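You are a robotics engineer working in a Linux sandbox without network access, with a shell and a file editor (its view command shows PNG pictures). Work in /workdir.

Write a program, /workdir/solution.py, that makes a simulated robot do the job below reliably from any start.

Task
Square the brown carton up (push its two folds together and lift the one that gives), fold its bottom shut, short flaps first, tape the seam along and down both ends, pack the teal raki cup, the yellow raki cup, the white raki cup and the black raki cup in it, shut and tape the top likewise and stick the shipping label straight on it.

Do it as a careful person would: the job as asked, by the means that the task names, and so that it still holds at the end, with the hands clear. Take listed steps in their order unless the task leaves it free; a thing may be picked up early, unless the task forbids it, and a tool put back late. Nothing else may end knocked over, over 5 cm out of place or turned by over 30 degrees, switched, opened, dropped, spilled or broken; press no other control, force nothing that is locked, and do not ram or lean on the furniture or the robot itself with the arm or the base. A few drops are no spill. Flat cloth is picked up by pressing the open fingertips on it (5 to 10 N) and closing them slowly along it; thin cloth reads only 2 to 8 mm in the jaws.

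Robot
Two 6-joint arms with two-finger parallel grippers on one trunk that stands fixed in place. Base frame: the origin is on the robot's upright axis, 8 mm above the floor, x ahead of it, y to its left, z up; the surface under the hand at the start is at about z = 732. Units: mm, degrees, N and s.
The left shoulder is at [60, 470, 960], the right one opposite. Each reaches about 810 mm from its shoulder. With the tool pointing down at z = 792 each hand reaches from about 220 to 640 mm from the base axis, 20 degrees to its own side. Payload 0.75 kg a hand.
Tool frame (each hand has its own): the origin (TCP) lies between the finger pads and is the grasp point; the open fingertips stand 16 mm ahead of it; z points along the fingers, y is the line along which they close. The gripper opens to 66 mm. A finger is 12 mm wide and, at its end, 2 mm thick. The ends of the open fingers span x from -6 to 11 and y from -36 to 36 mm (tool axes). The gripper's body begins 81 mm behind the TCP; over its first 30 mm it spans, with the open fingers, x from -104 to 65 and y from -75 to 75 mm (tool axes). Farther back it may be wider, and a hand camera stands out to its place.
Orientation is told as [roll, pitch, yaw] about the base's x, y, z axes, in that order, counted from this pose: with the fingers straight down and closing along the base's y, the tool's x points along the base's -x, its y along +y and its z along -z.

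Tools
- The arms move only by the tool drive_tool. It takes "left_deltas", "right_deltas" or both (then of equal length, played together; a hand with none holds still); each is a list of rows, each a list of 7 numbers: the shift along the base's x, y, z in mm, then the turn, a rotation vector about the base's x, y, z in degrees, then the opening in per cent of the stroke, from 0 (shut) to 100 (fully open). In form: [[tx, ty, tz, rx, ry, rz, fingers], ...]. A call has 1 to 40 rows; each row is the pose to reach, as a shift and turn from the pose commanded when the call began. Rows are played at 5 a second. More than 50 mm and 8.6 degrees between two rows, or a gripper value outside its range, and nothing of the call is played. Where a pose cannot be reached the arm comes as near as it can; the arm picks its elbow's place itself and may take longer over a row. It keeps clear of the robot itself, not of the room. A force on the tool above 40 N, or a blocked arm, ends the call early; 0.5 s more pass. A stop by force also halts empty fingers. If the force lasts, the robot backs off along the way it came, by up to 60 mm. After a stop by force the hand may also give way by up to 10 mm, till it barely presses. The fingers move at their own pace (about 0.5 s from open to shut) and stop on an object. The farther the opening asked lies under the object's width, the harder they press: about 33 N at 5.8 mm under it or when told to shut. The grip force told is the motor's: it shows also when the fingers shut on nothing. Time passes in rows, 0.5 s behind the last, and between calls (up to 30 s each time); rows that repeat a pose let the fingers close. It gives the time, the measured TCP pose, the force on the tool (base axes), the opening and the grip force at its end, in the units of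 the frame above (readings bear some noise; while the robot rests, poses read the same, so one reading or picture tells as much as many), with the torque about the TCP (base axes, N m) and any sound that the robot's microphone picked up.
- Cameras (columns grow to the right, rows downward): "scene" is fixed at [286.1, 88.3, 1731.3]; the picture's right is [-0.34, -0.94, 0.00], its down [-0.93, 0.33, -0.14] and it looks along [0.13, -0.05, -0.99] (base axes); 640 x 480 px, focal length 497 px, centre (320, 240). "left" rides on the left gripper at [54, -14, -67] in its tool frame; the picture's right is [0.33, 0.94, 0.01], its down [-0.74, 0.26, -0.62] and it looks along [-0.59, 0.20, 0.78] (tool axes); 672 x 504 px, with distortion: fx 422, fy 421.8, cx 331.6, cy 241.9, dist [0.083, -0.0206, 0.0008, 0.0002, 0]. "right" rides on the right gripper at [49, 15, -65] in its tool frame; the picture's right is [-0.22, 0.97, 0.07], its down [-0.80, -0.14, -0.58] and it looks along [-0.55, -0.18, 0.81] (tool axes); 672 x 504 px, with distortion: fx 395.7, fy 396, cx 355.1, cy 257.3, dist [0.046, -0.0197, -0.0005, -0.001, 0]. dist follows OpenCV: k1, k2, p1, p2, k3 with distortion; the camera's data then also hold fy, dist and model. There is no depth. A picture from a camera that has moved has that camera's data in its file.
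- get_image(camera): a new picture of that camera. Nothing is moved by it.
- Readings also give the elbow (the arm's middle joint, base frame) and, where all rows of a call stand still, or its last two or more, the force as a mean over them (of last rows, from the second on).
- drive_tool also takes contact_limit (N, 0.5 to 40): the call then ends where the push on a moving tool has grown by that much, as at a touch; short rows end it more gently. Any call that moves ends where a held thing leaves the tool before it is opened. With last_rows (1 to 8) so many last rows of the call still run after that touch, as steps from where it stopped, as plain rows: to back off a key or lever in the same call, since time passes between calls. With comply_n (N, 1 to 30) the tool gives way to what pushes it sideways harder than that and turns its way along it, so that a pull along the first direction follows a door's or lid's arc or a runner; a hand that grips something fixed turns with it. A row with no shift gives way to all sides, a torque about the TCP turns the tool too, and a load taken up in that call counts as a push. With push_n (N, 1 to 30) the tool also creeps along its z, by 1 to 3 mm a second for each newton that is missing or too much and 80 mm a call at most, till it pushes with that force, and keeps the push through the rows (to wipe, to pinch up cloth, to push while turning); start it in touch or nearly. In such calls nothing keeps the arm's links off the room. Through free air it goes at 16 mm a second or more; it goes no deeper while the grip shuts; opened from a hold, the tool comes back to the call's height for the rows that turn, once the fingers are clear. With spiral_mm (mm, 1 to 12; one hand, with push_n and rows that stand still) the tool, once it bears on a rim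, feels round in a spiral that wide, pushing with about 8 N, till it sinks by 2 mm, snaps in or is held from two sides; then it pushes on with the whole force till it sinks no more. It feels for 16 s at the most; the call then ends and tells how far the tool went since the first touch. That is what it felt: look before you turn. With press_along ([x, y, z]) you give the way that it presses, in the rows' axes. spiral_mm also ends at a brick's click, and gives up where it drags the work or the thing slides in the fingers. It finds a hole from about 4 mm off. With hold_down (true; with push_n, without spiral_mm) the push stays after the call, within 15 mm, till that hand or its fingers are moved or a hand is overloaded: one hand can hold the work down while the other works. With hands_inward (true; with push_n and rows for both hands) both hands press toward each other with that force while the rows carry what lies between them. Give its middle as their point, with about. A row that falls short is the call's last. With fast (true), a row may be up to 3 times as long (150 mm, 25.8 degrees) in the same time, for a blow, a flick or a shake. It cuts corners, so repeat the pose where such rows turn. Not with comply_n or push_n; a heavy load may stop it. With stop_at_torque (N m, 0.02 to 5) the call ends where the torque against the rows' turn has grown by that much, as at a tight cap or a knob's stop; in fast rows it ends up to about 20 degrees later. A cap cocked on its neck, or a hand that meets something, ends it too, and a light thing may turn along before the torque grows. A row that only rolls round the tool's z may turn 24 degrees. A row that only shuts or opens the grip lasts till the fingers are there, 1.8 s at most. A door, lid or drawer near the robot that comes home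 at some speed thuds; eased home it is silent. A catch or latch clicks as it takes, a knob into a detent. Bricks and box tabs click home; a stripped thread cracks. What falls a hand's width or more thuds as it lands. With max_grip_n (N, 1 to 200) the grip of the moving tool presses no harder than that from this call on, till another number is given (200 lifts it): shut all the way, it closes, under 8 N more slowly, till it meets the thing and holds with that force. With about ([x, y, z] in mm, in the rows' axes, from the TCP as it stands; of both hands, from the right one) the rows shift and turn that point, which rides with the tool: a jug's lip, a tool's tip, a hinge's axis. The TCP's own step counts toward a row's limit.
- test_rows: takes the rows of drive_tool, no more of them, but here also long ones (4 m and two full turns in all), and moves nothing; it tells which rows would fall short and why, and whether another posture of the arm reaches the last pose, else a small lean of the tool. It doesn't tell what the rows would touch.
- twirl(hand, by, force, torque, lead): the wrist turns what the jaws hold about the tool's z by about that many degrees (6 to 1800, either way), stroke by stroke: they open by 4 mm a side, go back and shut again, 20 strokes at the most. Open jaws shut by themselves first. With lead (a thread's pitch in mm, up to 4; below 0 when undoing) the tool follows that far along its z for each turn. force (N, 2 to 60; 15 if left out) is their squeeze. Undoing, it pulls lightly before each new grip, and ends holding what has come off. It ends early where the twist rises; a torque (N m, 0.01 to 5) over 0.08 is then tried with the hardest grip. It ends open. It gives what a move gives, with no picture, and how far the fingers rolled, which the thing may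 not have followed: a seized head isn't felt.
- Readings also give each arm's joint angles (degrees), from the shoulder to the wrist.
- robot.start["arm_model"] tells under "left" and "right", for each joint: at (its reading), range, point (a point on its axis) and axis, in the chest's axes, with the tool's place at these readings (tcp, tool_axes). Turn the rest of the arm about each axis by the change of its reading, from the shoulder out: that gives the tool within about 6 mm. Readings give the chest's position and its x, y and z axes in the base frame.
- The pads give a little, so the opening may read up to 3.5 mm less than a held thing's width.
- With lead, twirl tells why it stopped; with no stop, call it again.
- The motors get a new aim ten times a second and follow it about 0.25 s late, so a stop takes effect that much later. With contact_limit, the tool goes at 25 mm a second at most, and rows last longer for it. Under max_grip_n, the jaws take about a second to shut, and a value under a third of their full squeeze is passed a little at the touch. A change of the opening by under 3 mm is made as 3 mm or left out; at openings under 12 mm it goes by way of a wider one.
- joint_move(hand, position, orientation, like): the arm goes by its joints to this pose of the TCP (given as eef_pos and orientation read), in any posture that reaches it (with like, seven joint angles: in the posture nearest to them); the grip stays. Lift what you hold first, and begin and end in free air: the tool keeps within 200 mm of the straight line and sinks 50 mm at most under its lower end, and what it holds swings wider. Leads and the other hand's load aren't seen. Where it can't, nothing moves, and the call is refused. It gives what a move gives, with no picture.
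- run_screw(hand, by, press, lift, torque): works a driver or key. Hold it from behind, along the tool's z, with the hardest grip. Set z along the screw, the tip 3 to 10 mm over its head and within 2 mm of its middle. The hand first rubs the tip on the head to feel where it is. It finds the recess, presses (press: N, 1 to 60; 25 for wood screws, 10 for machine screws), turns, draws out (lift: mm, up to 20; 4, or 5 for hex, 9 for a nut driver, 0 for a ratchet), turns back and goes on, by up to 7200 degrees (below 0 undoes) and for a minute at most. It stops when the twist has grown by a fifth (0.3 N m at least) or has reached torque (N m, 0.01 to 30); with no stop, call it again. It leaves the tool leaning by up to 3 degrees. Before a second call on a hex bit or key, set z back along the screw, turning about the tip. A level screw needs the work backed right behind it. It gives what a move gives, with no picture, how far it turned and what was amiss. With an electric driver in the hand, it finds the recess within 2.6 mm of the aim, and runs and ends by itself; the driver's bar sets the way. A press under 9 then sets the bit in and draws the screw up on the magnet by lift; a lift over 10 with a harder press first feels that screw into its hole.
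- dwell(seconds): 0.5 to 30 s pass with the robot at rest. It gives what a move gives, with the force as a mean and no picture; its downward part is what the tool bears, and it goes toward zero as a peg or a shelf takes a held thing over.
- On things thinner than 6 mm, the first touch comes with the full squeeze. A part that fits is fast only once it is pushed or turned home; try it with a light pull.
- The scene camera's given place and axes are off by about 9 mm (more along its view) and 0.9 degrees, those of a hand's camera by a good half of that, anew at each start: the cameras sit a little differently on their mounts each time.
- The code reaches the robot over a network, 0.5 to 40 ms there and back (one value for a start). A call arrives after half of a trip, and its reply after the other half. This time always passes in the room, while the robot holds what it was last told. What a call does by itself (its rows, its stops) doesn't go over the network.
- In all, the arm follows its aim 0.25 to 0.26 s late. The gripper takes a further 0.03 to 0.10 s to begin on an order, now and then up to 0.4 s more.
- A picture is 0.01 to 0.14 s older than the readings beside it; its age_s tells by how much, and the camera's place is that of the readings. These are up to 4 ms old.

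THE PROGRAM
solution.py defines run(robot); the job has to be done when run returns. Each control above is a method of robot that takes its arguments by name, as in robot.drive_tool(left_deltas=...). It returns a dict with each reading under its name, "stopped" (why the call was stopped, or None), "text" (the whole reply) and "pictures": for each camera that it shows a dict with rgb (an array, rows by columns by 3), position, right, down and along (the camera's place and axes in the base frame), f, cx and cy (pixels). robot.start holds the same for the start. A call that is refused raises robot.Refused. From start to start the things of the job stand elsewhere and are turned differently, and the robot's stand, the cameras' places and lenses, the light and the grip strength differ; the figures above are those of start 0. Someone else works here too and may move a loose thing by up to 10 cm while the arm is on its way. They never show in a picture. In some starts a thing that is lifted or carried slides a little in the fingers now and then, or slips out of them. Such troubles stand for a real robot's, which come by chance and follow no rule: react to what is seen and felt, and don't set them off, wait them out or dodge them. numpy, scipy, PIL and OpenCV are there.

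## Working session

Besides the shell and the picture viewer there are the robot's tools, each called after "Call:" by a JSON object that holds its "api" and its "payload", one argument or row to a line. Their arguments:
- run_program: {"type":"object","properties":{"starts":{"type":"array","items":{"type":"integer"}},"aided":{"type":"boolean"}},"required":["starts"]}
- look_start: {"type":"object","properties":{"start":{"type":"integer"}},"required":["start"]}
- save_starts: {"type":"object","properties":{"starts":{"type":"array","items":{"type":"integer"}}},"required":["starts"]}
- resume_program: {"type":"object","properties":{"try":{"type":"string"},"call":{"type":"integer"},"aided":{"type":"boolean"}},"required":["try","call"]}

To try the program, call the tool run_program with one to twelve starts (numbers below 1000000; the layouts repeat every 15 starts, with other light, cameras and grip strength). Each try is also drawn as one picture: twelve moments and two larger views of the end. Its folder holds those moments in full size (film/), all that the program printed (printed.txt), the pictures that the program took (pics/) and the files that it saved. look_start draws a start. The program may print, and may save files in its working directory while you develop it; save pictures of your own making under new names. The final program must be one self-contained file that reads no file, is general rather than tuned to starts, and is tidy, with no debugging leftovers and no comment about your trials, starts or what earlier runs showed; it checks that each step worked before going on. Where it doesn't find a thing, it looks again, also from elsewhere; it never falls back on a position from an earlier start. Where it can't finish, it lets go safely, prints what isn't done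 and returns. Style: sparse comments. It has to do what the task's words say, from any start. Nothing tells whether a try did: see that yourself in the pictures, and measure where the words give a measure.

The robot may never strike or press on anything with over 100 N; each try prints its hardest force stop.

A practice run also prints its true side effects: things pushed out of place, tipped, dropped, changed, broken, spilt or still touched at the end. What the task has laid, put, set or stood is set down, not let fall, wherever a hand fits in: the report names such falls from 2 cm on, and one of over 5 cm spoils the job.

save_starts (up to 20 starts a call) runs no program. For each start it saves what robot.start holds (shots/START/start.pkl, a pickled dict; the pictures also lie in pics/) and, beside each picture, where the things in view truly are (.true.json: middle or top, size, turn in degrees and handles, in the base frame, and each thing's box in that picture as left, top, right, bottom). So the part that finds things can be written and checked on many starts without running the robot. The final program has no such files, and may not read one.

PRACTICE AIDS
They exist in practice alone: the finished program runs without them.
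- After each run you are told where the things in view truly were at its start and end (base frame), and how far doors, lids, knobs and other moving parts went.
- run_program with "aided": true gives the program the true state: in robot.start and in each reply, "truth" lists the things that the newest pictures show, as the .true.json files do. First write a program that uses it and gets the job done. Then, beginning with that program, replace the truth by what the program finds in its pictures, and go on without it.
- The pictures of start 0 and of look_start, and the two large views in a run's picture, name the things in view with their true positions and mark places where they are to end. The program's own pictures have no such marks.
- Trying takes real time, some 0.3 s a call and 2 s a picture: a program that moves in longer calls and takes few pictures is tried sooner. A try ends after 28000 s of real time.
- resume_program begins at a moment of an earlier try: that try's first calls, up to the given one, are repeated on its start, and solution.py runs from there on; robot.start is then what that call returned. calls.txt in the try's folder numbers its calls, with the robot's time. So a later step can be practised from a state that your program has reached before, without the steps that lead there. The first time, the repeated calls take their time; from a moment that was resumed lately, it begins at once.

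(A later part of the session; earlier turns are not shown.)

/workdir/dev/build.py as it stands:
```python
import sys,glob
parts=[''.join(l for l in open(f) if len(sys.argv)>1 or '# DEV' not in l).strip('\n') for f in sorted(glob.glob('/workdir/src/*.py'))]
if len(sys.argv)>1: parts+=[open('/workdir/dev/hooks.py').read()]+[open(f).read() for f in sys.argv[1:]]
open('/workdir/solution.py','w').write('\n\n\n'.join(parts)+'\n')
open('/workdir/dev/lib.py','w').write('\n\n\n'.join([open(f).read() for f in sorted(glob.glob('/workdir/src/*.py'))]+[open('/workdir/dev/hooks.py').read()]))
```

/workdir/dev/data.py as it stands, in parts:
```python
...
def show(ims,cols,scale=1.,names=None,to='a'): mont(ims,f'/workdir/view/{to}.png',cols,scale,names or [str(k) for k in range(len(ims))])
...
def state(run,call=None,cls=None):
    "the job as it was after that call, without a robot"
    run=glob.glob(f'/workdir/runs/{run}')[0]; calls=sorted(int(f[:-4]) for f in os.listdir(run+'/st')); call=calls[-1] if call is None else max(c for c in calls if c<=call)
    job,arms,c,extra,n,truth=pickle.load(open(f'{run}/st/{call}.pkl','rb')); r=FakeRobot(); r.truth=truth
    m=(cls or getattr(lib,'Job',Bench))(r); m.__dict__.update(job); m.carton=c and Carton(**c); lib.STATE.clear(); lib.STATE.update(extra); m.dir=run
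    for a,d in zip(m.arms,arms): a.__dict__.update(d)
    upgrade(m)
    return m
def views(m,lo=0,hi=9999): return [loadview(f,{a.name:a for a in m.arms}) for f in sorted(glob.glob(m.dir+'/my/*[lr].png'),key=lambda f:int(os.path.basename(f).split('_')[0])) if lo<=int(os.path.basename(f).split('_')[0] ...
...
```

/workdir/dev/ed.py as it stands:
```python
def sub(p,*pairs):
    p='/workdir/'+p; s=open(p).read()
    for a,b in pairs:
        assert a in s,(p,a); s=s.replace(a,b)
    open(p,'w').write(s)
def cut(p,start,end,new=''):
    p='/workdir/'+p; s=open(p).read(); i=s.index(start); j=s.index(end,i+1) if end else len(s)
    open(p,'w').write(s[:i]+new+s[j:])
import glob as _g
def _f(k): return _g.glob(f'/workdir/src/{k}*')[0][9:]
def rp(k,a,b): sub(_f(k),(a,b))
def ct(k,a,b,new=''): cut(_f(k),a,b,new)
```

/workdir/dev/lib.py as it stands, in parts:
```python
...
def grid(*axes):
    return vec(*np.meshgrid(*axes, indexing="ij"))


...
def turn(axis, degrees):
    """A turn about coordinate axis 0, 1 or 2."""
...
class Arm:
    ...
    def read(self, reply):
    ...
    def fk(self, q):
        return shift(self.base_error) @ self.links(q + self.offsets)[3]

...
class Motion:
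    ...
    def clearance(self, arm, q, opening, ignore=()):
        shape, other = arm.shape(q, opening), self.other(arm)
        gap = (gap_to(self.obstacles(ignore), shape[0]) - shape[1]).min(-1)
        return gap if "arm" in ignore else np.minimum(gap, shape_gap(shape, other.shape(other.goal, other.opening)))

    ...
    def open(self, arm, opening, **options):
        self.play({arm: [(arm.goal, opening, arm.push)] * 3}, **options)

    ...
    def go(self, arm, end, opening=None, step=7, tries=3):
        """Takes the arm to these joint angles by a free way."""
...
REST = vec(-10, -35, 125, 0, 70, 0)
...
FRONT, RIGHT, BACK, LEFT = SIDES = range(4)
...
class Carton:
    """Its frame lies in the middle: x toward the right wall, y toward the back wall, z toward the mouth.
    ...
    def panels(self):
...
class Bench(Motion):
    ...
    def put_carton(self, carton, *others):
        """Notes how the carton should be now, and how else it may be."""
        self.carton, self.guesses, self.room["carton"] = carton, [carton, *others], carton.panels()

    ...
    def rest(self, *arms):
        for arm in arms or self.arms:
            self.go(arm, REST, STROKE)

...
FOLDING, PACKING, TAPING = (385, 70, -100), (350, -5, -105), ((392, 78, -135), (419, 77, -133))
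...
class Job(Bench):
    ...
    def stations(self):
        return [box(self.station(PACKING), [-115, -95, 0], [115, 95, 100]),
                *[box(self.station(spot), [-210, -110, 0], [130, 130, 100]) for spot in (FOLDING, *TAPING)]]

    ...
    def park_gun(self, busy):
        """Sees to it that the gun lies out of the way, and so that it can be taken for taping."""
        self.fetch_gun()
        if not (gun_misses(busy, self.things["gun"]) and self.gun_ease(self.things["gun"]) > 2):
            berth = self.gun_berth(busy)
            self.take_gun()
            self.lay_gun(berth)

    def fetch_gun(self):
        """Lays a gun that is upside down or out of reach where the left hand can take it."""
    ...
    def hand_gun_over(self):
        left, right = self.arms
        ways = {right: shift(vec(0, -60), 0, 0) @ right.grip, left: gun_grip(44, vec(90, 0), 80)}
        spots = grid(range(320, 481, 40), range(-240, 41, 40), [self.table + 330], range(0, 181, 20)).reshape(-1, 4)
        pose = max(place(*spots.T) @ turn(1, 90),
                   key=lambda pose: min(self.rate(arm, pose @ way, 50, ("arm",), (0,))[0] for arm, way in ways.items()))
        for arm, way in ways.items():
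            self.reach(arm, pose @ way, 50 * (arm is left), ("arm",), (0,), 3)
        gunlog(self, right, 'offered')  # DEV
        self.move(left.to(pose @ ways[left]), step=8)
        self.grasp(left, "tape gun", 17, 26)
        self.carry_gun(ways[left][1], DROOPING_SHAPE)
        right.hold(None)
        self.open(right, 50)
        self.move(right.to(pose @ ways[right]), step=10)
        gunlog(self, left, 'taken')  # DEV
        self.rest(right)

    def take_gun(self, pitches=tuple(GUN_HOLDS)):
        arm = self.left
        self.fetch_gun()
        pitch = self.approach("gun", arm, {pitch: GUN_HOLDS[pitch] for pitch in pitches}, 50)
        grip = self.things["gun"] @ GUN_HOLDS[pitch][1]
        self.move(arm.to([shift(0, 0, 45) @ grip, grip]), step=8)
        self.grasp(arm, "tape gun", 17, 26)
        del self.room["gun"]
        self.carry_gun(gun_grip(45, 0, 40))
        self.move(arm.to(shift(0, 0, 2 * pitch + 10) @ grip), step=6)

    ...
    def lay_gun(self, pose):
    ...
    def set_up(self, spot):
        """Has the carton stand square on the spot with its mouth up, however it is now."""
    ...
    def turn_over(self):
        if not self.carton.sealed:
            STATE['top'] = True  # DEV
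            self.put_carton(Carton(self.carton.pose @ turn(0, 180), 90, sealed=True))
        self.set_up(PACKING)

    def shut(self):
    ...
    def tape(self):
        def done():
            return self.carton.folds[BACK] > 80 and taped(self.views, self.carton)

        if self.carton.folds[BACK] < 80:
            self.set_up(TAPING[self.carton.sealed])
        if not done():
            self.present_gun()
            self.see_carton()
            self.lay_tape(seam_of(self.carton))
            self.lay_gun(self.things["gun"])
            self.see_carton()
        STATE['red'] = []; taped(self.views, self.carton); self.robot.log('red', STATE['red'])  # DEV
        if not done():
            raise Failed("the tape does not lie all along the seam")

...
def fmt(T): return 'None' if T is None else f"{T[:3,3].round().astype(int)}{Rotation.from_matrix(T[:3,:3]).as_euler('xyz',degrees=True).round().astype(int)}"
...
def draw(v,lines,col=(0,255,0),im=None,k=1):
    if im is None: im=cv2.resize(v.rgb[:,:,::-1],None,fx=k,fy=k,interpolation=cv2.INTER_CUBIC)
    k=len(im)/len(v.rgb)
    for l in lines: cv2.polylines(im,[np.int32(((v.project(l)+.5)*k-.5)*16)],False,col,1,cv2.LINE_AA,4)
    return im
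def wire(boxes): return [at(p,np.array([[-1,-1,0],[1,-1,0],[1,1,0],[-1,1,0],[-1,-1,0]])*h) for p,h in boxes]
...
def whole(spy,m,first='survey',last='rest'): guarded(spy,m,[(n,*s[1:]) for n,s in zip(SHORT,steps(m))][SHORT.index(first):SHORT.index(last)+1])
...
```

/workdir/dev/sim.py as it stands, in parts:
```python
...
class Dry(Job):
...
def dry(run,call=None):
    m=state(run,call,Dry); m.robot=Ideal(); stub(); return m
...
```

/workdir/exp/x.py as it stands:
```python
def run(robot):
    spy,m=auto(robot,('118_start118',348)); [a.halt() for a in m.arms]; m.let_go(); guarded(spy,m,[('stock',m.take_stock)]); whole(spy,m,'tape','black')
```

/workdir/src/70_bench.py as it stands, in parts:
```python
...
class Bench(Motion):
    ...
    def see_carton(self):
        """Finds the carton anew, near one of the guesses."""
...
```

View /workdir/runs/123_start118/film.png

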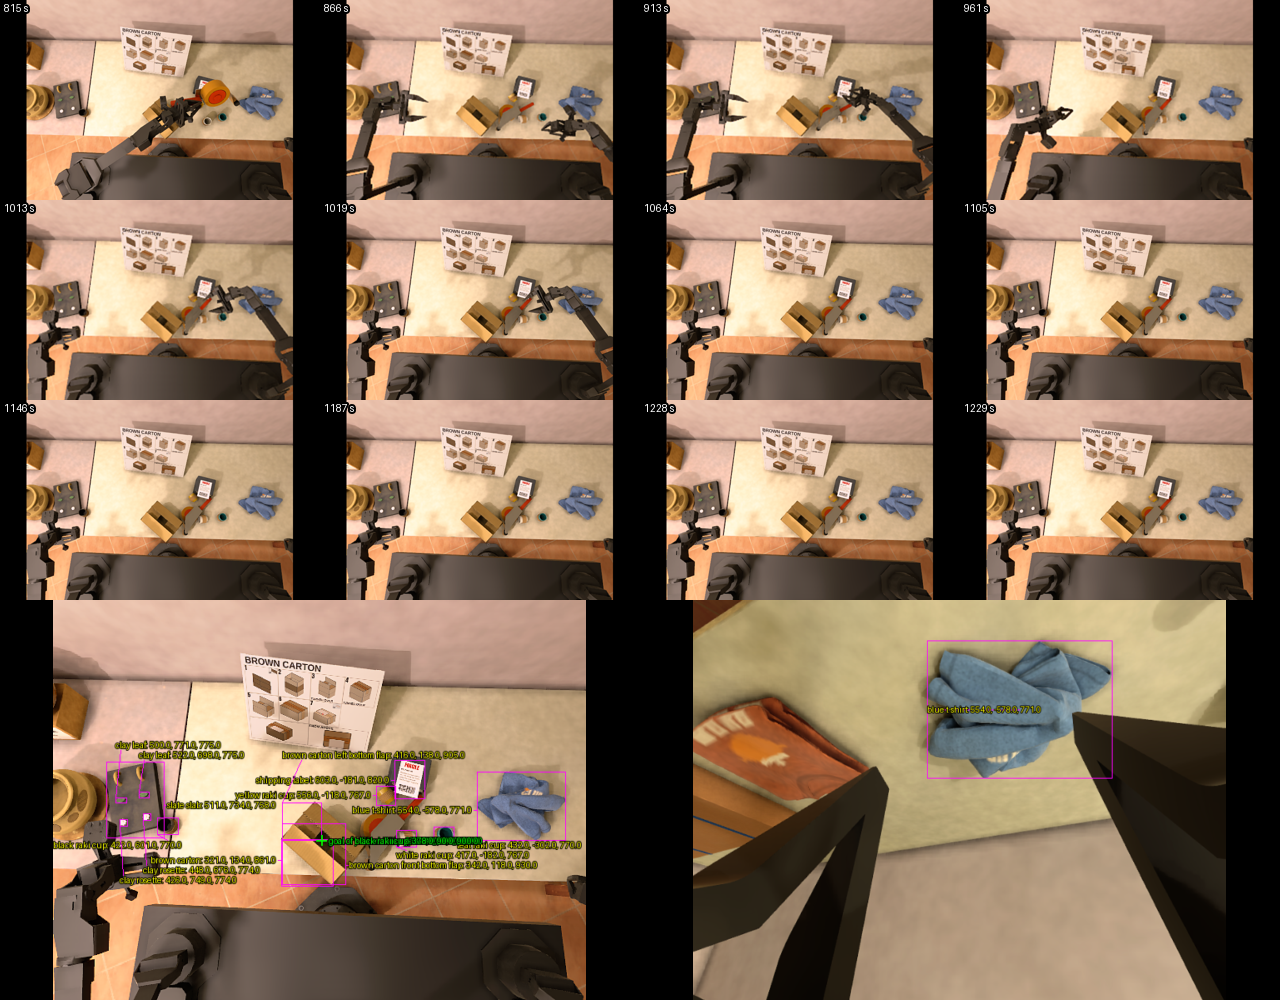

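```bash
cd /workdir && python - <<'E'
import sys; sys.path.insert(0,'dev')
from ed import *
rp('80','''        if self.carton.folds[BACK] < 80:
            self.set_up(TAPING[self.carton.sealed])
        if not done():
''','''        if not done():
            self.park_gun(self.stations())
            if self.carton.folds[BACK] < 80:
                self.set_up(TAPING[self.carton.sealed])
''')
rp('80','''        self.rest(right)
        self.park_gun(self.stations())
''','')
rp('80','''        arm = self.left
        self.fetch_gun()
''','''        arm = self.left
        self.fetch_gun()
        self.rest(self.right)
''')
rp('80','''            self.put_carton(Carton(self.carton.pose @ turn(0, 180), 90, sealed=True))
''','''            self.put_carton(Carton(self.carton.pose @ turn(0, 180), 90, sealed=True))
        self.park_gun(self.stations())
''')
E
python dev/build.py exp/x.py; cd dev; cat > /tmp/t1.py <<'E'
from sim import *
m=dry('123_start118',409); m.robot.loud=False; k=[0]
def tp(*a): k[0]+=1; return True
lib.taped=tp
whole(m.robot,m,'tape','black'); print(m.robot.n)
E
PYTHONPATH=.:$PYTHONPATH python -W ignore /tmp/t1.py 2>&1 | head -22
```

```text
  tight right fetch_gun/approach/come (0, 0, 135)   0whi1 
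200
```

Call:
{"api": "resume_program", "payload": {
  "try": "118_start118",
  "call": 348,
  "aided": true
}}

```text
start 118: the program ran to its end; ended at 2165 s after 642 calls; force stops 0; side effects: none; picture: runs/124_start118/film.png
truly, at the start (base frame, mm): brown carton middle [476.0, 282.0, 746.0], turned -79.0 degrees; teal raki cup middle [432.0, -302.0, 770.0], turned 134.0 degrees; brown carton inside top [437.0, 274.0, 818.0], turned -79.0 degrees; yellow raki cup middle [517.0, 2.0, 770.0], turned -104.0 degrees; white raki cup middle [355.0, -33.0, 770.0], turned -45.0 degrees; black raki cup middle [342.0, 139.0, 770.0], turned 177.0 degrees; shipping label middle [603.0, -181.0, 820.0], turned -103.0 degrees; brown carton left bottom flap middle [395.0, 291.0, 752.0], turned to 0.0 degrees (shut 90.0, open 0.0); brown carton front bottom flap middle [396.0, 266.0, 746.0], turned to -0.0 degrees (shut 90.0, open 0.0); brown carton left wall middle [471.0, 306.0, 752.0], turned to 2.0 degrees (shut 90.0, open 0.0); brown carton back bottom flap middle [423.0, 129.0, 755.0], turned to 0.0 degrees (shut 90.0, open 0.0); brown carton right bottom flap middle [432.0, 105.0, 749.0], turned to -0.0 degrees (shut 90.0, open 0.0); brown carton back wall middle [503.0, 145.0, 755.0], turned to 178.0 degrees (shut 90.0, open 0.0); brown carton left top flap middle [547.0, 322.0, 752.0], turned to 0.0 degrees (shut 90.0, open 0.0); brown carton front top flap middle [555.0, 298.0, 746.0], turned to -0.0 degrees (shut 90.0, open 0.0); brown carton back top flap middle [583.0, 160.0, 755.0], turned to 0.0 degrees (shut 90.0, open 0.0)
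truly, at the end (base frame, mm): brown carton middle [396.0, 9.0, 792.0], turned -105.0 degrees; teal raki cup middle [370.0, 55.0, 777.0], turned 113.0 degrees; white raki cup middle [310.0, 65.0, 777.0], turned -159.0 degrees; black raki cup middle [286.0, -37.0, 777.0], turned 22.0 degrees; shipping label middle [603.0, -181.0, 820.0], turned -103.0 degrees; brown carton back top flap middle [254.0, 45.0, 873.0], turned to -3.8 degrees (shut 90.0, open 0.0); brown carton right top flap middle [302.0, -68.0, 869.0], turned to -1.4 degrees (shut 90.0, open 0.0); brown carton front top flap middle [399.0, 8.0, 873.0], turned to -6.1 degrees (shut 90.0, open 0.0); brown carton left top flap middle [350.0, 120.0, 869.0], turned to 0.4 degrees (shut 90.0, open 0.0); brown carton back wall middle [257.0, 45.0, 792.0], turned to 90.1 degrees (shut 90.0, open 0.0); brown carton right wall middle [302.0, -67.0, 792.0], turned to 89.9 degrees (shut 90.0, open 0.0); brown carton left wall middle [351.0, 120.0, 792.0], turned to 89.9 degrees (shut 90.0, open 0.0); brown carton right bottom flap middle [311.0, -32.0, 750.0], turned to 89.8 degrees (shut 90.0, open 0.0); brown carton back bottom flap middle [291.0, 36.0, 746.0], turned to 90.2 degrees (shut 90.0, open 0.0); brown carton front bottom flap middle [361.0, 18.0, 746.0], turned to 90.2 degrees (shut 90.0, open 0.0); brown carton left bottom flap middle [342.0, 86.0, 750.0], turned to 89.8 degrees (shut 90.0, open 0.0)
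truly, parts that move: brown carton left bottom flap turns from 90 (shut) to 0 (open) degrees: 0 at the start, 0 to 90 on the way, 89.8 at the end; brown carton front bottom flap turns from 90 (shut) to 0 (open) degrees: -0 at the start, -0 to 90.3 on the way, 90.2 at the end; brown carton left wall turns from 90 (shut) to 0 (open) degrees: 2 at the start, 2 to 89.9 on the way, 89.9 at the end; brown carton back bottom flap turns from 90 (shut) to 0 (open) degrees: 0 at the start, 0 to 90.4 on the way, 90.2 at the end; brown carton right bottom flap turns from 90 (shut) to 0 (open) degrees: -0 at the start, -0 to 90 on the way, 89.8 at the end; brown carton back wall turns from 90 (shut) to 0 (open) degrees: 178 at the start, 89.8 to 178 on the way, 90.1 at the end; brown carton left top flap turns from 90 (shut) to 0 (open) degrees: 0 at the start, 0 to 0.4 on the way, 0.4 at the end; brown carton front top flap turns from 90 (shut) to 0 (open) degrees: -0 at the start, -10.2 to 1.7 on the way, -6.1 at the end
```

```bash
cd /workdir && sed -n '11,$p' runs/124_start118/out.txt | grep -E "=====|RETRY|FAILED|>>|grasp|packed|fallen|taken|red |laid|down" | cut -c1-190
```

```text
#409 ===== tape t 916.0
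#423 grasp tape gun right 22.0
#430 offered (array([-10.,   2.,  48.]), array([  8.,  18., 140.]), 101) 22.0 [ 3.  3. -4.]
#432 grasp tape gun left 22.0
#435 taken (array([-40.,  -1., -19.]), array([ 47., -17.,  14.]), 100) 22.0 [-1.  1. -0.]
#437 >> stopped in row 9 (left hand): the arm was blocked; the commanded pose is now the measured one
#437 RETRY stopped in row 9 (left hand): the arm was blocked; the commanded pose is now the measured one ['tape2248', 'park_gun1813', 'fetch_gun1842', 'lay_gun1900', 'reach503', 'go490', 'pl
#440 >> stopped in row 6 (left hand): the arm was blocked; the commanded pose is now the measured one
#449 laid 0 [-0.9 -0.3 -0.7]
#475 grasp carton's flap left 2.8
#477 down wall  90   ?  90 bot LRFB  87  87  56  50 top   ?   0   ?  -4 [337 103 861][ -90    0 -134] L e[9 4 8] F[0 2 5] w2
#500 grasp tape gun left 21.8
#529 >> heard: rip
#531 >> heard: rip, rip, rip
#534 >> heard: rip, rip, rip
#535 >> heard: rip, rip, rip, rip
#536 >> heard: rip, rip, rip
#539 >> heard: rip, rip
#547 >> heard: snap
#556 laid 0 [-2.2 -0.4  0.1]
#573 red [148, 142, 144, 122, 121, 121, 125, 125, 127, 127, 126, 122, 121, 121, 120, 124, 123]
#573 ===== turn t 1346.3
#603 grasp carton's flap left 12.5
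#606 down wall  90   ?  90 bot LRFB  90  90  90  90 top   ?   0  -2  -4 [423 -23 795][  91    0 -105] L e[1 1 1] F[0 1 2] w2
#623 ===== teal t 1461.7
#630 grasp teal cup right 5.2
#640 packed [-34.  30.] true [-34.  32. -15.] 0 113.0
#640 ===== yellow t 1502.4
#662 fallen [ 555.4 -118.   769.4] [0.8 0.6 0. ] 0.36 true [ 555. -119.  769.] 87 -68.0
#665 grasp yellow cup right 44.5
#690 fallen [ 498.2 -289.2  769.4] [-1. -0.  0.] 0.48 true [ 496. -288.  768.] 88 89.0
#714 fallen [ 498.1 -290.3  769.4] [-1. -0.  0.] 0.49 true [ 496. -288.  768.] 88 89.0
#717 grasp yellow cup right 46.0
#740 grasp yellow cup right 4.8
#751 packed [34. 30.] true [ 34.  30. -15.] 0 -82.0
#751 ===== white t 1715.8
#773 grasp carton's flap left 2.5
#775 down wall  90  90  90 bot LRFB  90  90  90   ? top   0   0  -1  -4 [398   8 792][  90    0 -105] L e[1 0 0] F[ 4 -3 -1] w2
#813 fallen [ 419.7 -205.7  769.4] [0.8 0.6 0. ] 0.4 true [ 419. -204.  768.] 88 -50.0
#833 fallen [ 420.6 -204.3  769.4] [0.8 0.6 0. ] 0.41 true [ 419. -204.  768.] 88 -50.0
#834 RETRY the right hand cannot reach [ 422. -203.  803.] ['pack1777', 'right_cup1693', 'take_cup1730', 'move438']
#873 fallen [ 420.7 -206.1  769.4] [0.8 0.6 0. ] 0.4 true [ 419. -204.  768.] 88 -50.0
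#876 grasp white cup right 45.2
#901 fallen [ 398.6 -218.7  769.4] [0.5 0.9 0. ] 0.41 true [ 397. -217.  768.] 88 -28.0
#922 fallen [ 398.4 -218.6  769.4] [0.5 0.9 0. ] 0.41 true [ 397. -217.  768.] 88 -28.0
#925 grasp white cup right 46.0
#945 grasp white cup right 3.8
#955 packed [-34. -30.] true [-35. -31. -15.] 0 -159.0
#955 ===== black t 2098.7
#962 grasp black cup left 3.8
#990 packed [ 34. -30.] true [ 49. -31. -15.] 0 22.0
```

```bash
cd /workdir; sed -n '/===== black/,$p' runs/124_start118/out.txt | cut -c1-200; grep " carton \[" runs/124_start118/out.txt | tail -6 | cut -c1-150; cd dev; cat > /tmp/t1.py <<'E'
from sim import *
m=dry('124_start118',436); m.robot.loud=False; m.tight=-9
print(m.right.goal.round(), m.left.goal.round())
P=Dry.play
def pl(m,paths,**k):
    for a,p in paths.items():
        if len(p)>20: 
            for r in p[:24:2]: print(a.name,r[0].round(),fmt(a.fk(r[0])), m.clearance(a,r[0],22).round())
    P(m,paths,**k)
Dry.play=pl
m.lay_gun(m.things['gun'])
for n in (437,439,440):
    s=state('124_start118',n); print(n,s.left.q.round(),fmt(s.left.pose),s.left.force,s.right.q.round())
E
PYTHONPATH=.:$PYTHONPATH python -W ignore /tmp/t1.py 2>&1 | head -22
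```

```text
#955 ===== black t 2098.7
#960 spot black 1 [420 602 745][0 0 0] 0.32 [-0.3  1.9  0.5  0. ]
#962 grasp black cup left 3.8
#966 close in 0.0
#973 carton [327   4 793][   0    0 -104] 90 [0. 0. 0. 0.] 0.88 off[  1.4 -21.4   0.1  -0.    0.    0.8] true 90 [-3.8  0.  -6.1  0.4]
#976 close in 0.0
#983 carton [326   3 793][   0    0 -103] 90 [0. 0. 0. 0.] 0.87 off[  0.3 -23.    0.1  -0.    0.    2. ] true 90 [-3.8  0.  -6.1  0.4]
#990 spot black 1 [282 -37 752][0 0 0] 0.25 [-3.2  1.2  0.5  0. ]
#990 packed [ 34. -30.] true [ 49. -31. -15.] 0 22.0
#990 END t 2164.8 cpu 96
#623 carton [356  -7 793][   0    0 -103] 90 [0. 0. 0. 0.] 0.93 off[ 4.3 -2.9  0.1  0.  -0.   1.1] true 90 [-3.8  0.  -5.6  0.4]
#770 carton [357  -6 793][   0    0 -103] 90 [0. 0. 0. 0.] 0.91 off[ 4.7 -1.7  0.1  0.   0.   0.9] true 90 [-3.8  0.  -5.6  0.4]
#792 carton [331  24 793][   0    0 -105] 90 [0. 0. 0. 0.] 0.92 off[ 5.8 -1.9  0.1  0.  -0.  -0.2] true 90 [-3.8  0.  -6.1  0.4]
#851 carton [330  23 793][   0    0 -104] 90 [0. 0. 0. 0.] 0.92 off[ 4.9 -3.   0.2  0.   0.   0.7] true 90 [-3.8  0.  -6.1  0.4]
#973 carton [327   4 793][   0    0 -104] 90 [0. 0. 0. 0.] 0.88 off[  1.4 -21.4   0.1  -0.    0.    0.8] true 90 [-3.8  0.  -6.1  0.4]
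#983 carton [326   3 793][   0    0 -103] 90 [0. 0. 0. 0.] 0.87 off[  0.3 -23.    0.1  -0.    0.    2. ] true 90 [-3.8  0.  -6.1  0.4]
[-10. -35. 125.   0.  70.   0.] [ 67.  50.  49. -99. -15.  96.]
left [ 66.  48.  50. -99. -14.  92.] [ 333 -231 1037][160  79  80] 34.0
left [ 64.  46.  53. -99. -14.  84.] [ 359 -212 1047][132  75  55] 46.0
left [ 61.  43.  56. -98. -14.  76.] [ 383 -192 1058][119  69  44] 70.0
left [ 59.  40.  59. -98. -14.  68.] [ 406 -171 1067][112  62  38] 67.0
left [ 57.  38.  62. -98. -14.  60.] [ 428 -148 1077][108  54  36] 89.0
left [ 54.  35.  65. -97. -14.  52.] [ 448 -124 1086][106  47  35] 107.0
left [ 52.  32.  68. -97. -14.  44.] [ 466 -100 1094][104  40  35] 105.0
left [ 49.  30.  70. -97. -14.  36.] [ 482  -74 1102][103  32  35] 105.0
left [ 47.  27.  73. -96. -14.  28.] [ 497  -48 1110][102  25  36] 109.0
left [ 45.  24.  76. -96. -14.  20.] [ 510  -22 1117][102  18  37] 112.0
left [ 42.  22.  79. -95. -14.  12.] [ 522    6 1123][101  10  38] 115.0
left [ 40.  19.  82. -95. -13.   4.] [ 531   33 1129][101   3  39] 117.0
left [   2.    8.  129. -110.  -20.  -93.] [482 396 881][180 -41 -30] 63.0
left [   2.    9.  129. -105.  -20.  -97.] [482 396 873][-180  -41  -30] 55.0
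left [   2.   11.  129. -101.  -19. -102.] [482 396 865][-180  -41  -30] 48.0
left [   2.   12.  130.  -96.  -19. -107.] [482 395 857][180 -41 -30] 40.0
left [   2.   13.  130.  -91.  -19. -112.] [482 396 850][180 -41 -30] 32.0
left [   2.   14.  130.  -86.  -19. -117.] [482 396 842][180 -41 -30] 24.0
left [   2.   16.  130.  -82.  -20. -122.] [482 395 834][180 -41 -30] 17.0
left [   2.   17.  130.  -77.  -20. -126.] [482 395 826][180 -41 -30] 9.0
left [   2.   19.  130.  -73.  -20. -131.] [482 396 819][180 -41 -30] 1.0
```

```bash
cd /workdir && python - <<'E'
import sys; sys.path.insert(0,'dev')
from ed import *
rp('80','grid(range(320, 481, 40), range(-240, 41, 40), [self.table + 330]','grid(range(290, 451, 40), range(-160, 41, 40), [self.table + 310]')
E
python dev/build.py exp/x.py
grep -h "close in 0\.[0-7]" -A1 runs/1[01]*_start*/out.txt | grep -v "^--" | cut -c1-110 | tail -40
./p <<'E'
m=state('124_start118',973); V=views(m,966,973); print([v.name for v in V])
ims=[draw(v,wire(m.carton.panels())) for v in V]
show(ims,3,.7,[v.name for v in V])
E
```

```text
#729 close in 0.64
#745 carton [349  -7 795][   0    0 -113] 90 [0. 0. 0. 0.] 0.86 off[-4.8 -6.1  0.4 -0.1  0.  -8.5] true 90 [-3
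#533 close in 0.79
#547 carton [351  -3 777][   0    0 -105] 90 [0. 0. 0. 0.] 0.92 off[-0.9  1.1  0.4  0.   0.1 -0.3] true 90 [-1
#608 close in 0.78
#623 carton [353   0 780][   0    0 -106] 90 [0. 0. 0. 0.] 0.92 off[ 2.8 -1.4  0.2 -0.   0.  -0.3] true 90 [-1
#563 close in 0.78
#578 carton [352   0 793][  0   0 -99] 90 [0. 0. 0. 0.] 0.85 off[-1.4 -0.7  0.1  0.   0.   0.8] true 90 [-3.4 
#581 close in 0.77
#597 carton [355  -3 781][   0    0 -105] 90 [0. 0. 0. 0.] 0.91 off[ 0.4  0.4  0.2 -0.   0.   0.1] true 90 [-4
#557 close in 0.7
#572 carton [353  -1 778][   0    0 -105] 90 [0. 0. 0. 0.] 0.85 off[-0.2 -0.8  0.6 -0.  -0.  -0.6] true 90 [-3
['966_l', '969_r', '973_r']
```

View /workdir/view/a.png

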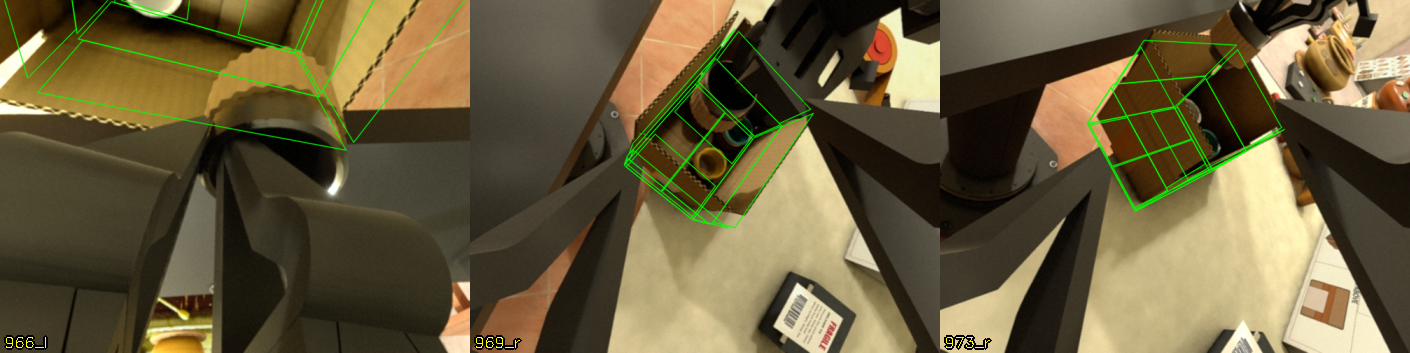

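```bash
cd /workdir && cat src/45_vision.py src/30_camera.py
```

```text
# ------------------------------------------------------------------ vision

CORNERS = grid([-1, 1], [-1, 1], [-1, 1]).reshape(-1, 3)


def corners(boxes):
    return [at(pose, CORNERS * half) for pose, half in boxes]


def ring(x, y, z, radius):
    angles = np.arange(0, 361, 10)
    return vec(x + radius * cos(angles), y + radius * sin(angles), z)


def stroke(*points):
    return np.vstack([np.linspace(a, b, int(norm(np.subtract(b, a)) / 4) + 2) for a, b in zip(points, points[1:])])


def rectangle(x0, y0, x1, y1, z):
    return stroke((x0, y0, z), (x1, y0, z), (x1, y1, z), (x0, y1, z), (x0, y0, z))


def edges(outline):
    """The middles and directions of the short pieces that make up a list of lines."""
    a, b = np.vstack([line[:-1] for line in outline]), np.vstack([line[1:] for line in outline])
    long = norm(b - a) > 0.1
    return (a + b)[long] / 2, unit(b - a)[long]


def climb(score, start, spread, rounds=16, count=50):
    """The values near start that score best; score rates many rows of values at once."""
    random = np.random.default_rng(0)
    best, scatter = np.zeros(len(start)), np.eye(len(start))
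    for _ in range(rounds):
        tries = random.multivariate_normal(best, scatter, count)
        good = tries[np.argsort(score(start + tries * spread))[-count // 5:]]
        scatter = 0.5 * scatter + 0.5 * (good - best).T @ (good - best) / len(good)
        best = good.mean(0)
    return start + best * spread


def edge_map(views, points):
    """Edges that the views agree on in a level grid of points, as complex numbers of twice their angle."""
    total, count = 0, 0.7
    for view in views:
        seen = ndimage.binary_erosion(view.sample(points, view.clear) > 0, iterations=2)
        picture = view.sample(points, cv2.GaussianBlur(np.sqrt(view.tones), (0, 0), 1))
        slope = (cv2.Sobel(picture, -1, 0, 1) + 1j * cv2.Sobel(picture, -1, 1, 0)) ** 2
        slope = slope.mean(-1)
        total, count = total + seen * slope / (np.abs(slope) + 0.04), count + seen
    return total / count


def search(views, outline, points, yaws):
    """How well the outline fits at each of a level grid of points, and at which of the yaws."""
    found = edge_map(views, points)
    cell = points[1, 0, 0] - points[0, 0, 0]
    middles, directions = edges(outline)
    reach = int(norm(middles[:, :2]).max() / cell) + 3
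    best, best_yaw = -1, 0
    for yaw in yaws:
        where, d = np.round(at(turn(2, yaw), middles) / cell).astype(int) + reach, along(turn(2, yaw), directions)
        stamp = np.zeros((2 * reach + 1,) * 2, complex)
        np.add.at(stamp, (where[:, 0], where[:, 1]), (d[:, 1] + 1j * d[:, 0]) ** 2 / len(d))
        fit = ndimage.gaussian_filter(fftconvolve(found, stamp[::-1, ::-1], "same").real, 0.6)
        best, best_yaw = np.maximum(best, fit), np.where(fit > best, yaw, best_yaw)
    return best, best_yaw


def best_place(views, outline, points, yaws):
    fit, yaw = search(views, outline, points, yaws)
    k = np.unravel_index(fit.argmax(), fit.shape)
    return place(*points[k], yaw[k]), fit[k]


def contrast(views, outline, poses, reach=0.8):
    """How sharply the pictures change across a level outline at each of the poses."""
    middles, directions = edges(outline)
    sides = [at(poses, middles + side * np.cross(directions, Z)) for side in (-reach, reach)]
    total = 0
    for view in views:
        inner, outer = [np.sqrt(view.sample(side, view.tones)) for side in sides]
        total += (np.tanh(3 * norm(inner - outer)) * view.sample(sides[0], view.clear)).mean(-1)
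    return total / len(views)


def cover(views, weights, solids):
    """The sum of each view's weights under the outline of convex solids, for many tries of them at once."""
    total = np.zeros(len(solids[0]))
    for view, weight in zip(views, weights):
        scale = len(weight) / len(view.rgb)
        drawn = [np.int32(((view.project(solid) + 0.5) * scale - 0.5) * 16) for solid in solids]
        for k in range(len(total)):
            mask = np.zeros(weight.shape, np.uint8)
            for solid in drawn:
                cv2.fillConvexPoly(mask, cv2.convexHull(solid[k]), 1, shift=4)
            total[k] += cv2.mean(weight, mask)[0] * cv2.countNonZero(mask) / scale ** 2
    return total
# ----------------------------------------------------------------- cameras

DAZZLING = 245
FINGER = np.linspace([[-6, -1, 17.5], [9, -1, 17.5], [9, 3.5, 17.5], [-6, 3.5, 17.5]],
                     [[-33, -1, -55], [36, -1, -55], [36, 33, -55], [-33, 33, -55]], 8).reshape(-1, 3)


class View:
    """A hand camera's picture with its lens and its pose (x right, y down, z along)."""

    def __init__(self, picture, arm, other):
        self.rgb = picture["rgb"]
        self.focal = vec(picture["f"], picture.get("fy", picture["f"]))
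        self.centre = vec(picture["cx"], picture["cy"])
        self.lens = np.array(picture.get("dist", np.zeros(5)), float)
        self.arm, self.q, self.width = arm, arm.q, arm.width
        self.mount = inv(arm.links(arm.q)[3]) @ camera_place(picture)
        self.balls = [*zip(*other.shape(other.q, other.width)), *zip(at(arm.pose, arm.held_shape[:, :3]), arm.held_shape[:, 3])]
        self.develop()

    def develop(self):
        """Works out the pose, the colours relative to white and where the robot is not in the way."""
        self.pose = self.arm.camera(self.q, self.mount)
        self.tones = np.float32(self.rgb / self.arm.white)
        self.clear = np.ones(self.rgb.shape[:2], np.uint8)
        for side in (1, -1):
            self.mask(at(self.arm.fk(self.q), (FINGER + Y * self.width / 2) * [1, side, 1]))
        for middle, radius in self.balls:
            local = at(inv(self.pose), middle)
            if local[2] > 1.5 * radius:
                self.mask(at(self.pose @ frame(local, local, X), ring(0, 0, 0, 1.2 * radius)))

    def mask(self, points):
        cv2.fillConvexPoly(self.clear, cv2.convexHull(np.int32(self.project(points))), 0)

    def unmask(self):
        self.balls = []
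        self.develop()

    def pixels(self, local):
        depth = np.maximum(local[..., 2], 1e-3)
        x, y = np.clip(local[..., 0] / depth, -9, 9), np.clip(local[..., 1] / depth, -9, 9)
        k1, k2, p1, p2, _ = self.lens
        r2 = np.minimum(x * x + y * y, 2)
        k = 1 + k1 * r2 + k2 * r2 * r2
        bent = np.stack([x * k + 2 * p1 * x * y + p2 * (r2 + 2 * x * x),
                         y * k + 2 * p2 * x * y + p1 * (r2 + 2 * y * y)], -1)
        return bent * self.focal + self.centre

    def project(self, points):
        return self.pixels(at(inv(self.pose), points))

    def bearings(self, pixels):
        K = np.array([[self.focal[0], 0, self.centre[0]], [0, self.focal[1], self.centre[1]], [0, 0, 1]])
        flat = cv2.undistortPoints(np.array(pixels, float).reshape(-1, 1, 2), K, self.lens).reshape(-1, 2)
        return unit(np.c_[flat, np.ones(len(flat))])

    def sample(self, points, image):
        """An image's values at a grid of points in the room."""
        where = self.project(points).astype(np.float32)
        return cv2.remap(image, where[..., 0], where[..., 1], cv2.INTER_LINEAR)
```

```bash
cd /workdir && python - <<'E'
import sys; sys.path.insert(0,'dev')
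from ed import *
s=open('src/70_bench.py').read()
if 'self.go(arm, REST)\n' not in s:
    rp('70','''                return chosen
            self.see_carton()
''','''                return chosen
            for arm in arms:
                if arm.held:
                    self.go(arm, REST)
            self.see_carton()
''')
E
grep -n "range(290, 451" src/80_job.py | cut -c1-80; cat src/50_things.py
```

```text
362:        spots = grid(range(290, 451, 40), range(-160, 41, 40), [self.table +
# ------------------------------------------------------------------ things

LEAFLET_SLOPE = 54.0
SLOTS = [stroke((x, end * 50, 12), (x, end * 110, 12)) for x in (42, 48) for end in (-1, 1)]

CUP_HEIGHT, CUP_RADIUS = 50.0, 24.0
CUP_BOXES = [([-21, -21, 0], [21, 21, 52])]
CUP_OUTLINE = [ring(0, 0, CUP_HEIGHT - 1, 21.7), ring(0, 0, CUP_HEIGHT - 1, 18)]
# Its edges: height, radius, the way that they face along the axis.
CUP_RINGS = ((0, 15.5, -1), (13.5, 24, -1), (38, 24.5, 0), (50, 22.7, 1))

# The gun's x runs along its handle, its y toward the side of the roll.
GUN_LIES = 29.0
GUN_UPSET = shift(0, 0, 20) @ turn(1, -4) @ turn(0, 180)
GUN_MIDDLE, ROLLER = vec(114, 15, -2), vec(234, -33, 0)
GUN_OUTLINE = [ring(130, 26, 24.5, 54), ring(130, 26, 24.5, 38), ring(234, -33, 25, 12), rectangle(-61, -11, 66, 11, 12)]
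GUN_IN_HAND = [ring(130, 26, 24.5, 54)[13:24], ring(130, 26, -22.5, 54)[17:24], stroke((71, -6, 13), (71, 6, 13)),
               stroke((55, 20, -25), (55, 40, -25))]
GUN_PLATE = [stroke(*vec([56, 160, 238, 231, 191, 56, 56], [40, 39, -31, -41, -31, -14, 40], -29))]
GUN_BOXES = [([-61, -12, -16], [70, 12, 16]), ([66, -28, -29], [184, 80, 29]), ([180, -45, -29], [246, 10, 29])]

LABEL_LIES = 75.0
LABEL_OUTLINE = [rectangle(-57, -38, 57, 38, 0)]
LABEL_MARGIN = rectangle(-53, -35, 53, 35, 0)
FEEDER_BOXES = [([-35, -60, -75], [86, 60, 1]), ([-57, -38, -3], [57, 38, 1])]


def level(z, middle=(450, 80), half=(270, 600), cell=2.0):
    return grid(*[m + np.arange(-h, h + 1, cell) for m, h in zip(middle, half)], [z])[:, :, 0]


def find_leaflet(spots):
    """The frame in the middle of the leaflet's foot, its x pointing away from the robot."""
    spots = spots[(spots[:, 2] > 790) & (spots[:, 0] > 560)]
    yaws = np.arange(-40, 40, 0.5)
    feet = at(turn(2, -yaws), spots)
    feet[..., 0] -= (feet[..., 2] - 700) * cos(LEAFLET_SLOPE) / sin(LEAFLET_SLOPE)
    on = np.abs(feet[..., 0] - np.median(feet[..., 0], 1)[:, None]) < 3
    k = on.sum(1).argmax()
    x, y, _ = feet[k, on[k]].T
    return turn(2, yaws[k]) @ shift(x.mean(), np.percentile(y, [1, 99]).mean(), 700)


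def bare_table(views, points):
    """Where most views show the table's own colour."""
    votes = -0.3
    for view in views:
        r, g, b = np.moveaxis(cv2.blur(view.tones, (3, 3)), 2, 0)
        grey = (r < 1.27 * b) & (b < 1.25 * r) & (g > 0.42)
        steep = unit(origin(view.pose) - points)[..., 2] ** 2
        votes += steep * view.sample(points, np.float32(1.5 * grey - 0.5) * view.clear)
    return votes > 0


def brownness(view, backdrop):
    """1 where the picture shows card, -1 where it does not, 0 where that cannot be told."""
    r, g, b = np.moveaxis(cv2.blur(view.tones, (3, 3)), 2, 0)
    bleached = (r * view.arm.white[0] > DAZZLING) & (b < 0.95)
    weight = np.clip((r - 1.27 * b) / 0.08, np.float32(bleached) - 1, 1)
    pixels = grid(np.arange(2, len(r), 4), np.arange(2, len(r.T), 4))[..., ::-1]
    far = at(view.pose, 3000 * view.bearings(pixels)).reshape(pixels.shape[:2] + (3,))
    doubtful = cv2.resize(np.uint8(hidden(backdrop, far, origin(view.pose))), r.shape[::-1]) > 0
    doubtful |= (r > 1.6 * g + 0.1) | (g > 2.1 * b + 0.15)
    return np.where(doubtful, np.minimum(weight, 0), weight) * view.clear


def agreement(views, backdrop, carton):
    """How well the carton covers the brown in the views (up to 1)."""
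    weights = [brownness(view, backdrop) for view in views]
    brown, known = [np.maximum(w, 0) for w in weights], [np.abs(w) for w in weights]
    panels, around = [corners([(pose[None], half + more) for pose, half in carton.panels()]) for more in (0, 12)]
    inside = cover(views, brown, panels)[0]
    return inside / (cover(views, brown, around)[0] + cover(views, known, panels)[0] - inside + 500)


def fit_carton(views, backdrop, guesses, spread, wander=0):
    """The carton that best covers the brown in the views, and how well it does.

    The spread is that of x, y, z, heading and shear. With wander it is also sought that far off.
    """
    weights = [brownness(view, backdrop) for view in views]
    small = [cv2.resize(weight, None, fx=0.25, fy=0.25, interpolation=cv2.INTER_AREA) for weight in weights]

    def varied(carton, values):
        loose = carton.shear > FLAT and not carton.sealed and carton.folds[BACK] < 30
        shear = np.maximum(carton.shear + loose * values[..., 4], FLAT)
        risen = shift(0, 0, WIDTH / 2 * (sin(shear) - sin(carton.shear)) * carton.pose[2, 1])
        pose = shift(origin(carton.pose) + values[..., :3]) @ turn(2, values[..., 3]) @ shift(-origin(carton.pose))
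        return carton.but(pose=risen @ pose @ carton.pose, shear=shear)

    def covered(carton, values, maps):
        return cover(views, maps, corners(varied(carton, values).panels()))

    def improved(carton, maps, share, rounds):
        def score(values):
            return covered(carton, values, maps) - 40 * ((values / np.maximum(spread, 1)) ** 2).sum(1)
        return varied(carton, climb(score, np.zeros(5), share * vec(*spread), rounds))

    if wander:
        steps = np.arange(-wander, wander + 1, 30)
        tries = grid(steps, steps, [0], np.arange(-90, 90, 22.5), [0]).reshape(-1, 5)
        guesses = [varied(guess, tries[covered(guess, tries, small).argmax()]) for guess in guesses]
    guesses = [improved(improved(guess, small, 1, 12), small, 0.6, 12) for guess in guesses]
    still = np.zeros((1, 5))
    carton = improved(max(guesses, key=lambda guess: covered(guess, still, small)), weights, 0.25, 16)
    return carton, agreement(views, backdrop, carton)


def find_flat_carton(views, backdrop, z, z_spread):
    guess = Carton.lying(place(430, 210, z, -90), FLAT)
    carton, fit = fit_carton(views, backdrop, [guess], (12, 12, z_spread, 8, 0), 240)
    middle = carton.pose @ turn(0, -90)
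    bases = middle @ turn(2, vec(0, 180)) @ turn(0, 90) @ inv(Carton.lying(np.eye(4), FLAT).pose)
    return bases[contrast(views, SLOTS, bases).argmax()], fit


def sharpened(views, outline, pose, spread=(1.5, 1.5, 0, 1.5)):
    values = climb(lambda v: contrast(views, outline, pose @ place(*v.T)), np.zeros(4), vec(*spread), 10)
    return pose @ place(*values)


def colour_at(views, points):
    seen = np.vstack([view.sample(points[None], view.tones)[view.sample(points[None], view.clear) > 0]
                      for view in views])
    return np.median(seen, 0) + 0.01 if len(seen) else np.full(3, np.nan)


def taped(views, carton):
    """Whether tape, redder or shinier than card, shows all along the top seam and down both ends."""
    seam = seam_of(carton)
    faces = [(seam @ shift((LENGTH / 2 + CARD) * end, 0, 0) @ turn(1, 90 * end), end * vec(10, 20, 30)) for end in (-1, 1)]
    for face, places in faces + [(seam, range(-85, 86, 17))]:
        view = max(views, key=lambda view: unit(origin(view.pose) - origin(face)) @ face[:3, 2])
        for s in places:
            tape, card = [colour_at([view], at(face, grid(s + np.r_[-3:4], y, [0]).reshape(-1, 3)))
                          for y in (np.r_[-14:15], np.r_[-50:-34, 34:50])]
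            r, g, b = tape / card
            dazzled = max(tape[0], card[0]) * view.arm.white[0] > DAZZLING
            STATE.setdefault('red', []).append(round(100 * r ** 1.5 / g) if r > 0 else 0)  # DEV
            if r ** 1.5 < 1.05 * g and (not dazzled or 0.7 < b < 1.15):
                return False
    return True


def find_gun(views, points):
    """The gun's pose, on its plate or upside down, and how well it shows; its handle has to show red."""
    found = []
    for side, outline, height in ((shift(0, 0, GUN_LIES), GUN_OUTLINE, 51), (GUN_UPSET, GUN_PLATE, 58)):
        outline = [at(side, line) for line in outline]
        pose, fit = best_place(views, outline, points + height * Z, np.arange(-180, 180, 2.0))
        pose = sharpened(views, outline, pose @ shift(0, 0, -height), (1.5, 1.5, 0, 0.7)) @ side
        r, g, _ = colour_at(views, at(pose, stroke((-50, 0, 0), (50, 0, 0))))
        found.append((pose, fit * (r > 1.5 * g)))
    return max(found, key=lambda f: f[1])


def gun_grip(x, z, pitch):
    """A hand on the gun's handle, in the gun's frame."""
    return shift(x, 0, z) @ turn(1, 90 + pitch) @ turn(2, 180)


def find_grip(own, others, hand):
    """How the gun has slid and swung in the hand, from that hand's view and others of its plate."""
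    def score(values):
        poses = hand @ inv(shift(0, values[:, 3], 0) @ gun_grip(*values.T[:3]))
        return contrast([own], GUN_IN_HAND, poses) + 2 * contrast(others, GUN_PLATE, poses, 2)

    for view in (own, *others):
        view.unmask()
    tries = grid(np.arange(20, 61, 1.5), np.arange(-9, 10, 1.5), np.arange(22, 66, 1.0), [-3, 0]).reshape(-1, 4)
    scores = np.concatenate([score(part) for part in np.array_split(tries, 30)])
    best = climb(score, tries[scores.argmax()], vec(1, 1, 1, 1))
    return shift(0, best[3], 0) @ gun_grip(*best[:3]), score(best[None])[0]


def find_label(views, points):
    pose, fit = best_place(views, LABEL_OUTLINE, points, np.arange(-90, 90, 3.0))
    return sharpened(views, LABEL_OUTLINE, pose), fit


def label_pinch(s, aside, h, pitch, askew):
    """A hand on the label's end, in the label's frame."""
    return pointing(vec(s, aside, h), 0, pitch, 90) @ shift(TIP) @ turn(1, askew) @ shift(-TIP)


def find_pinch(view, hand):
    """How far the label has slid along and aside and turned in the hand, and how well it shows."""
    def poses(values):
        s, aside, askew, droop = values.T
        return hand @ inv(label_pinch(s - 43, aside, 0, -droop, askew))

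    def score(values, reach):
        margin = at(poses(values), LABEL_MARGIN)
        return contrast([view], LABEL_OUTLINE, poses(values), reach) - view.sample(margin, brown).mean(-1)

    view.unmask()
    brown = np.float32(view.tones[..., 0] > 1.3 * view.tones[..., 2])
    tries = grid(np.arange(-12, 7, 3), np.arange(-12, 13, 3), np.arange(-40, 41, 2), [16]).reshape(-1, 4)
    best = climb(lambda values: score(values, 1.2), tries[score(tries, 3).argmax()], vec(1.5, 1.5, 1.5, 3))
    return best[:3], score(best[None], 1.2)[0]


def cup_name(colour):
    r, g, b = colour
    if g > 1.35 * r + 0.03:
        return "teal"
    if r > 1.7 * b + 0.08:
        return "yellow"
    return "white" if g > 0.45 else "black"


def find_cup(views, points, name, taken):
    """The foot of the upright cup of that colour, outside the boxes that are taken, and how well it shows."""
    fit, _ = search(views, CUP_OUTLINE, points + (CUP_HEIGHT - 1) * Z, [0])
    fit[gap_to(taken, points + 25 * Z) < 10] = 0
    peaks = np.argwhere((fit == ndimage.maximum_filter(fit, 21)) & (fit > 0.15))
    for k in sorted(map(tuple, peaks), key=lambda k: -fit[k])[:6]:
        foot = sharpened(views, CUP_OUTLINE, shift(points[k]), (1, 1, 0, 0))
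        if cup_name(colour_at(views, at(foot, ring(0, 0, CUP_HEIGHT, 19.8)))) == name:
            return foot, fit[k]
    return None, 0


def cup_likeness(views, poses, reach):
    """How sharply the views show a cup's edges, and its brown sleeve between them, at each of the poses."""
    z, radius, end = np.repeat(CUP_RINGS, 24, 0).T
    out = vec(cos(15 * np.arange(len(z))), sin(15 * np.arange(len(z))), 0)
    points, tangents = at(poses, radius[:, None] * out + z[:, None] * Z), along(poses, np.cross(Z, out))
    sleeve = at(poses, 24 * out + (17 + 0.35 * z[:, None]) * Z)
    total, count = 0, 20
    for view in views:
        eye = unit(origin(view.pose) - points)
        side, face = (along(poses, out) * eye).sum(-1) > 0, end * (poses[:, None, :3, 2] * eye).sum(-1) > 0.5
        seen = (side | face) * view.sample(points, view.clear)
        shades = cv2.GaussianBlur(np.log(view.tones + 0.08), (0, 0), 0.7 * reach)
        a, b = [view.sample(points + step * unit(np.cross(tangents, eye)), shades) for step in (-reach, reach)]
        not_brown = view.sample(sleeve, np.float32(view.tones[..., 0] < 1.5 * view.tones[..., 2]))
        total, count = total + (seen * (np.tanh(1.5 * norm(a - b)) - 0.5 * side * not_brown)).sum(-1), count + seen.sum(-1)
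    return total / count


def tumbled(x, y, z, yaw, tilt):
    """A cup over a point of the table, its mouth tilted from up toward the yaw."""
    return place(x, y, z + CUP_RADIUS, yaw) @ turn(1, tilt) @ shift(0, 0, -CUP_HEIGHT / 2)


def tilt_of(cup):
    return 90 - 90 * round(cup[2, 2])


def find_fallen_cup(views, points):
    """The pose of a cup that lies or stands, either way up, at one of the points, and how well it shows."""
    turns = [(yaw, 90) for yaw in range(0, 360, 12)] + [(0, 0), (0, 180)]
    tries = [np.c_[points, np.tile(angles, (len(points), 1))] for angles in turns]
    fits = [cup_likeness(views, tumbled(*values.T), 2.5) for values in tries]
    best = np.array([climb(lambda v: cup_likeness(views, tumbled(*v.T), 1.2), tries[k][fits[k].argmax()], vec(2, 2, 0.5, 4, 1), 10)
                     for k in np.argsort(np.max(fits, 1))[-6:]])
    fits = cup_likeness(views, tumbled(*best.T), 1.2)
    STATE['fits'] = np.c_[best, 100 * fits]  # DEV
    x, y, _, yaw, tilt = best[fits.argmax()]
    return tumbled(x, y, points[0, 2], yaw, 90 * round(tilt / 90)), fits.max()


def brown_spot(views, backdrop, points, weights):
    """The point of a weighted grid that the views agree most to be brown, and how much they do."""
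    seen = [view.sample(points, brownness(view, backdrop)) for view in views]
    brown = weights * ndimage.gaussian_filter(np.sum(seen, 0) / (np.abs(seen).sum(0) + 0.5), 2)
    return points[np.unravel_index(brown.argmax(), brown.shape)], brown.max()
```

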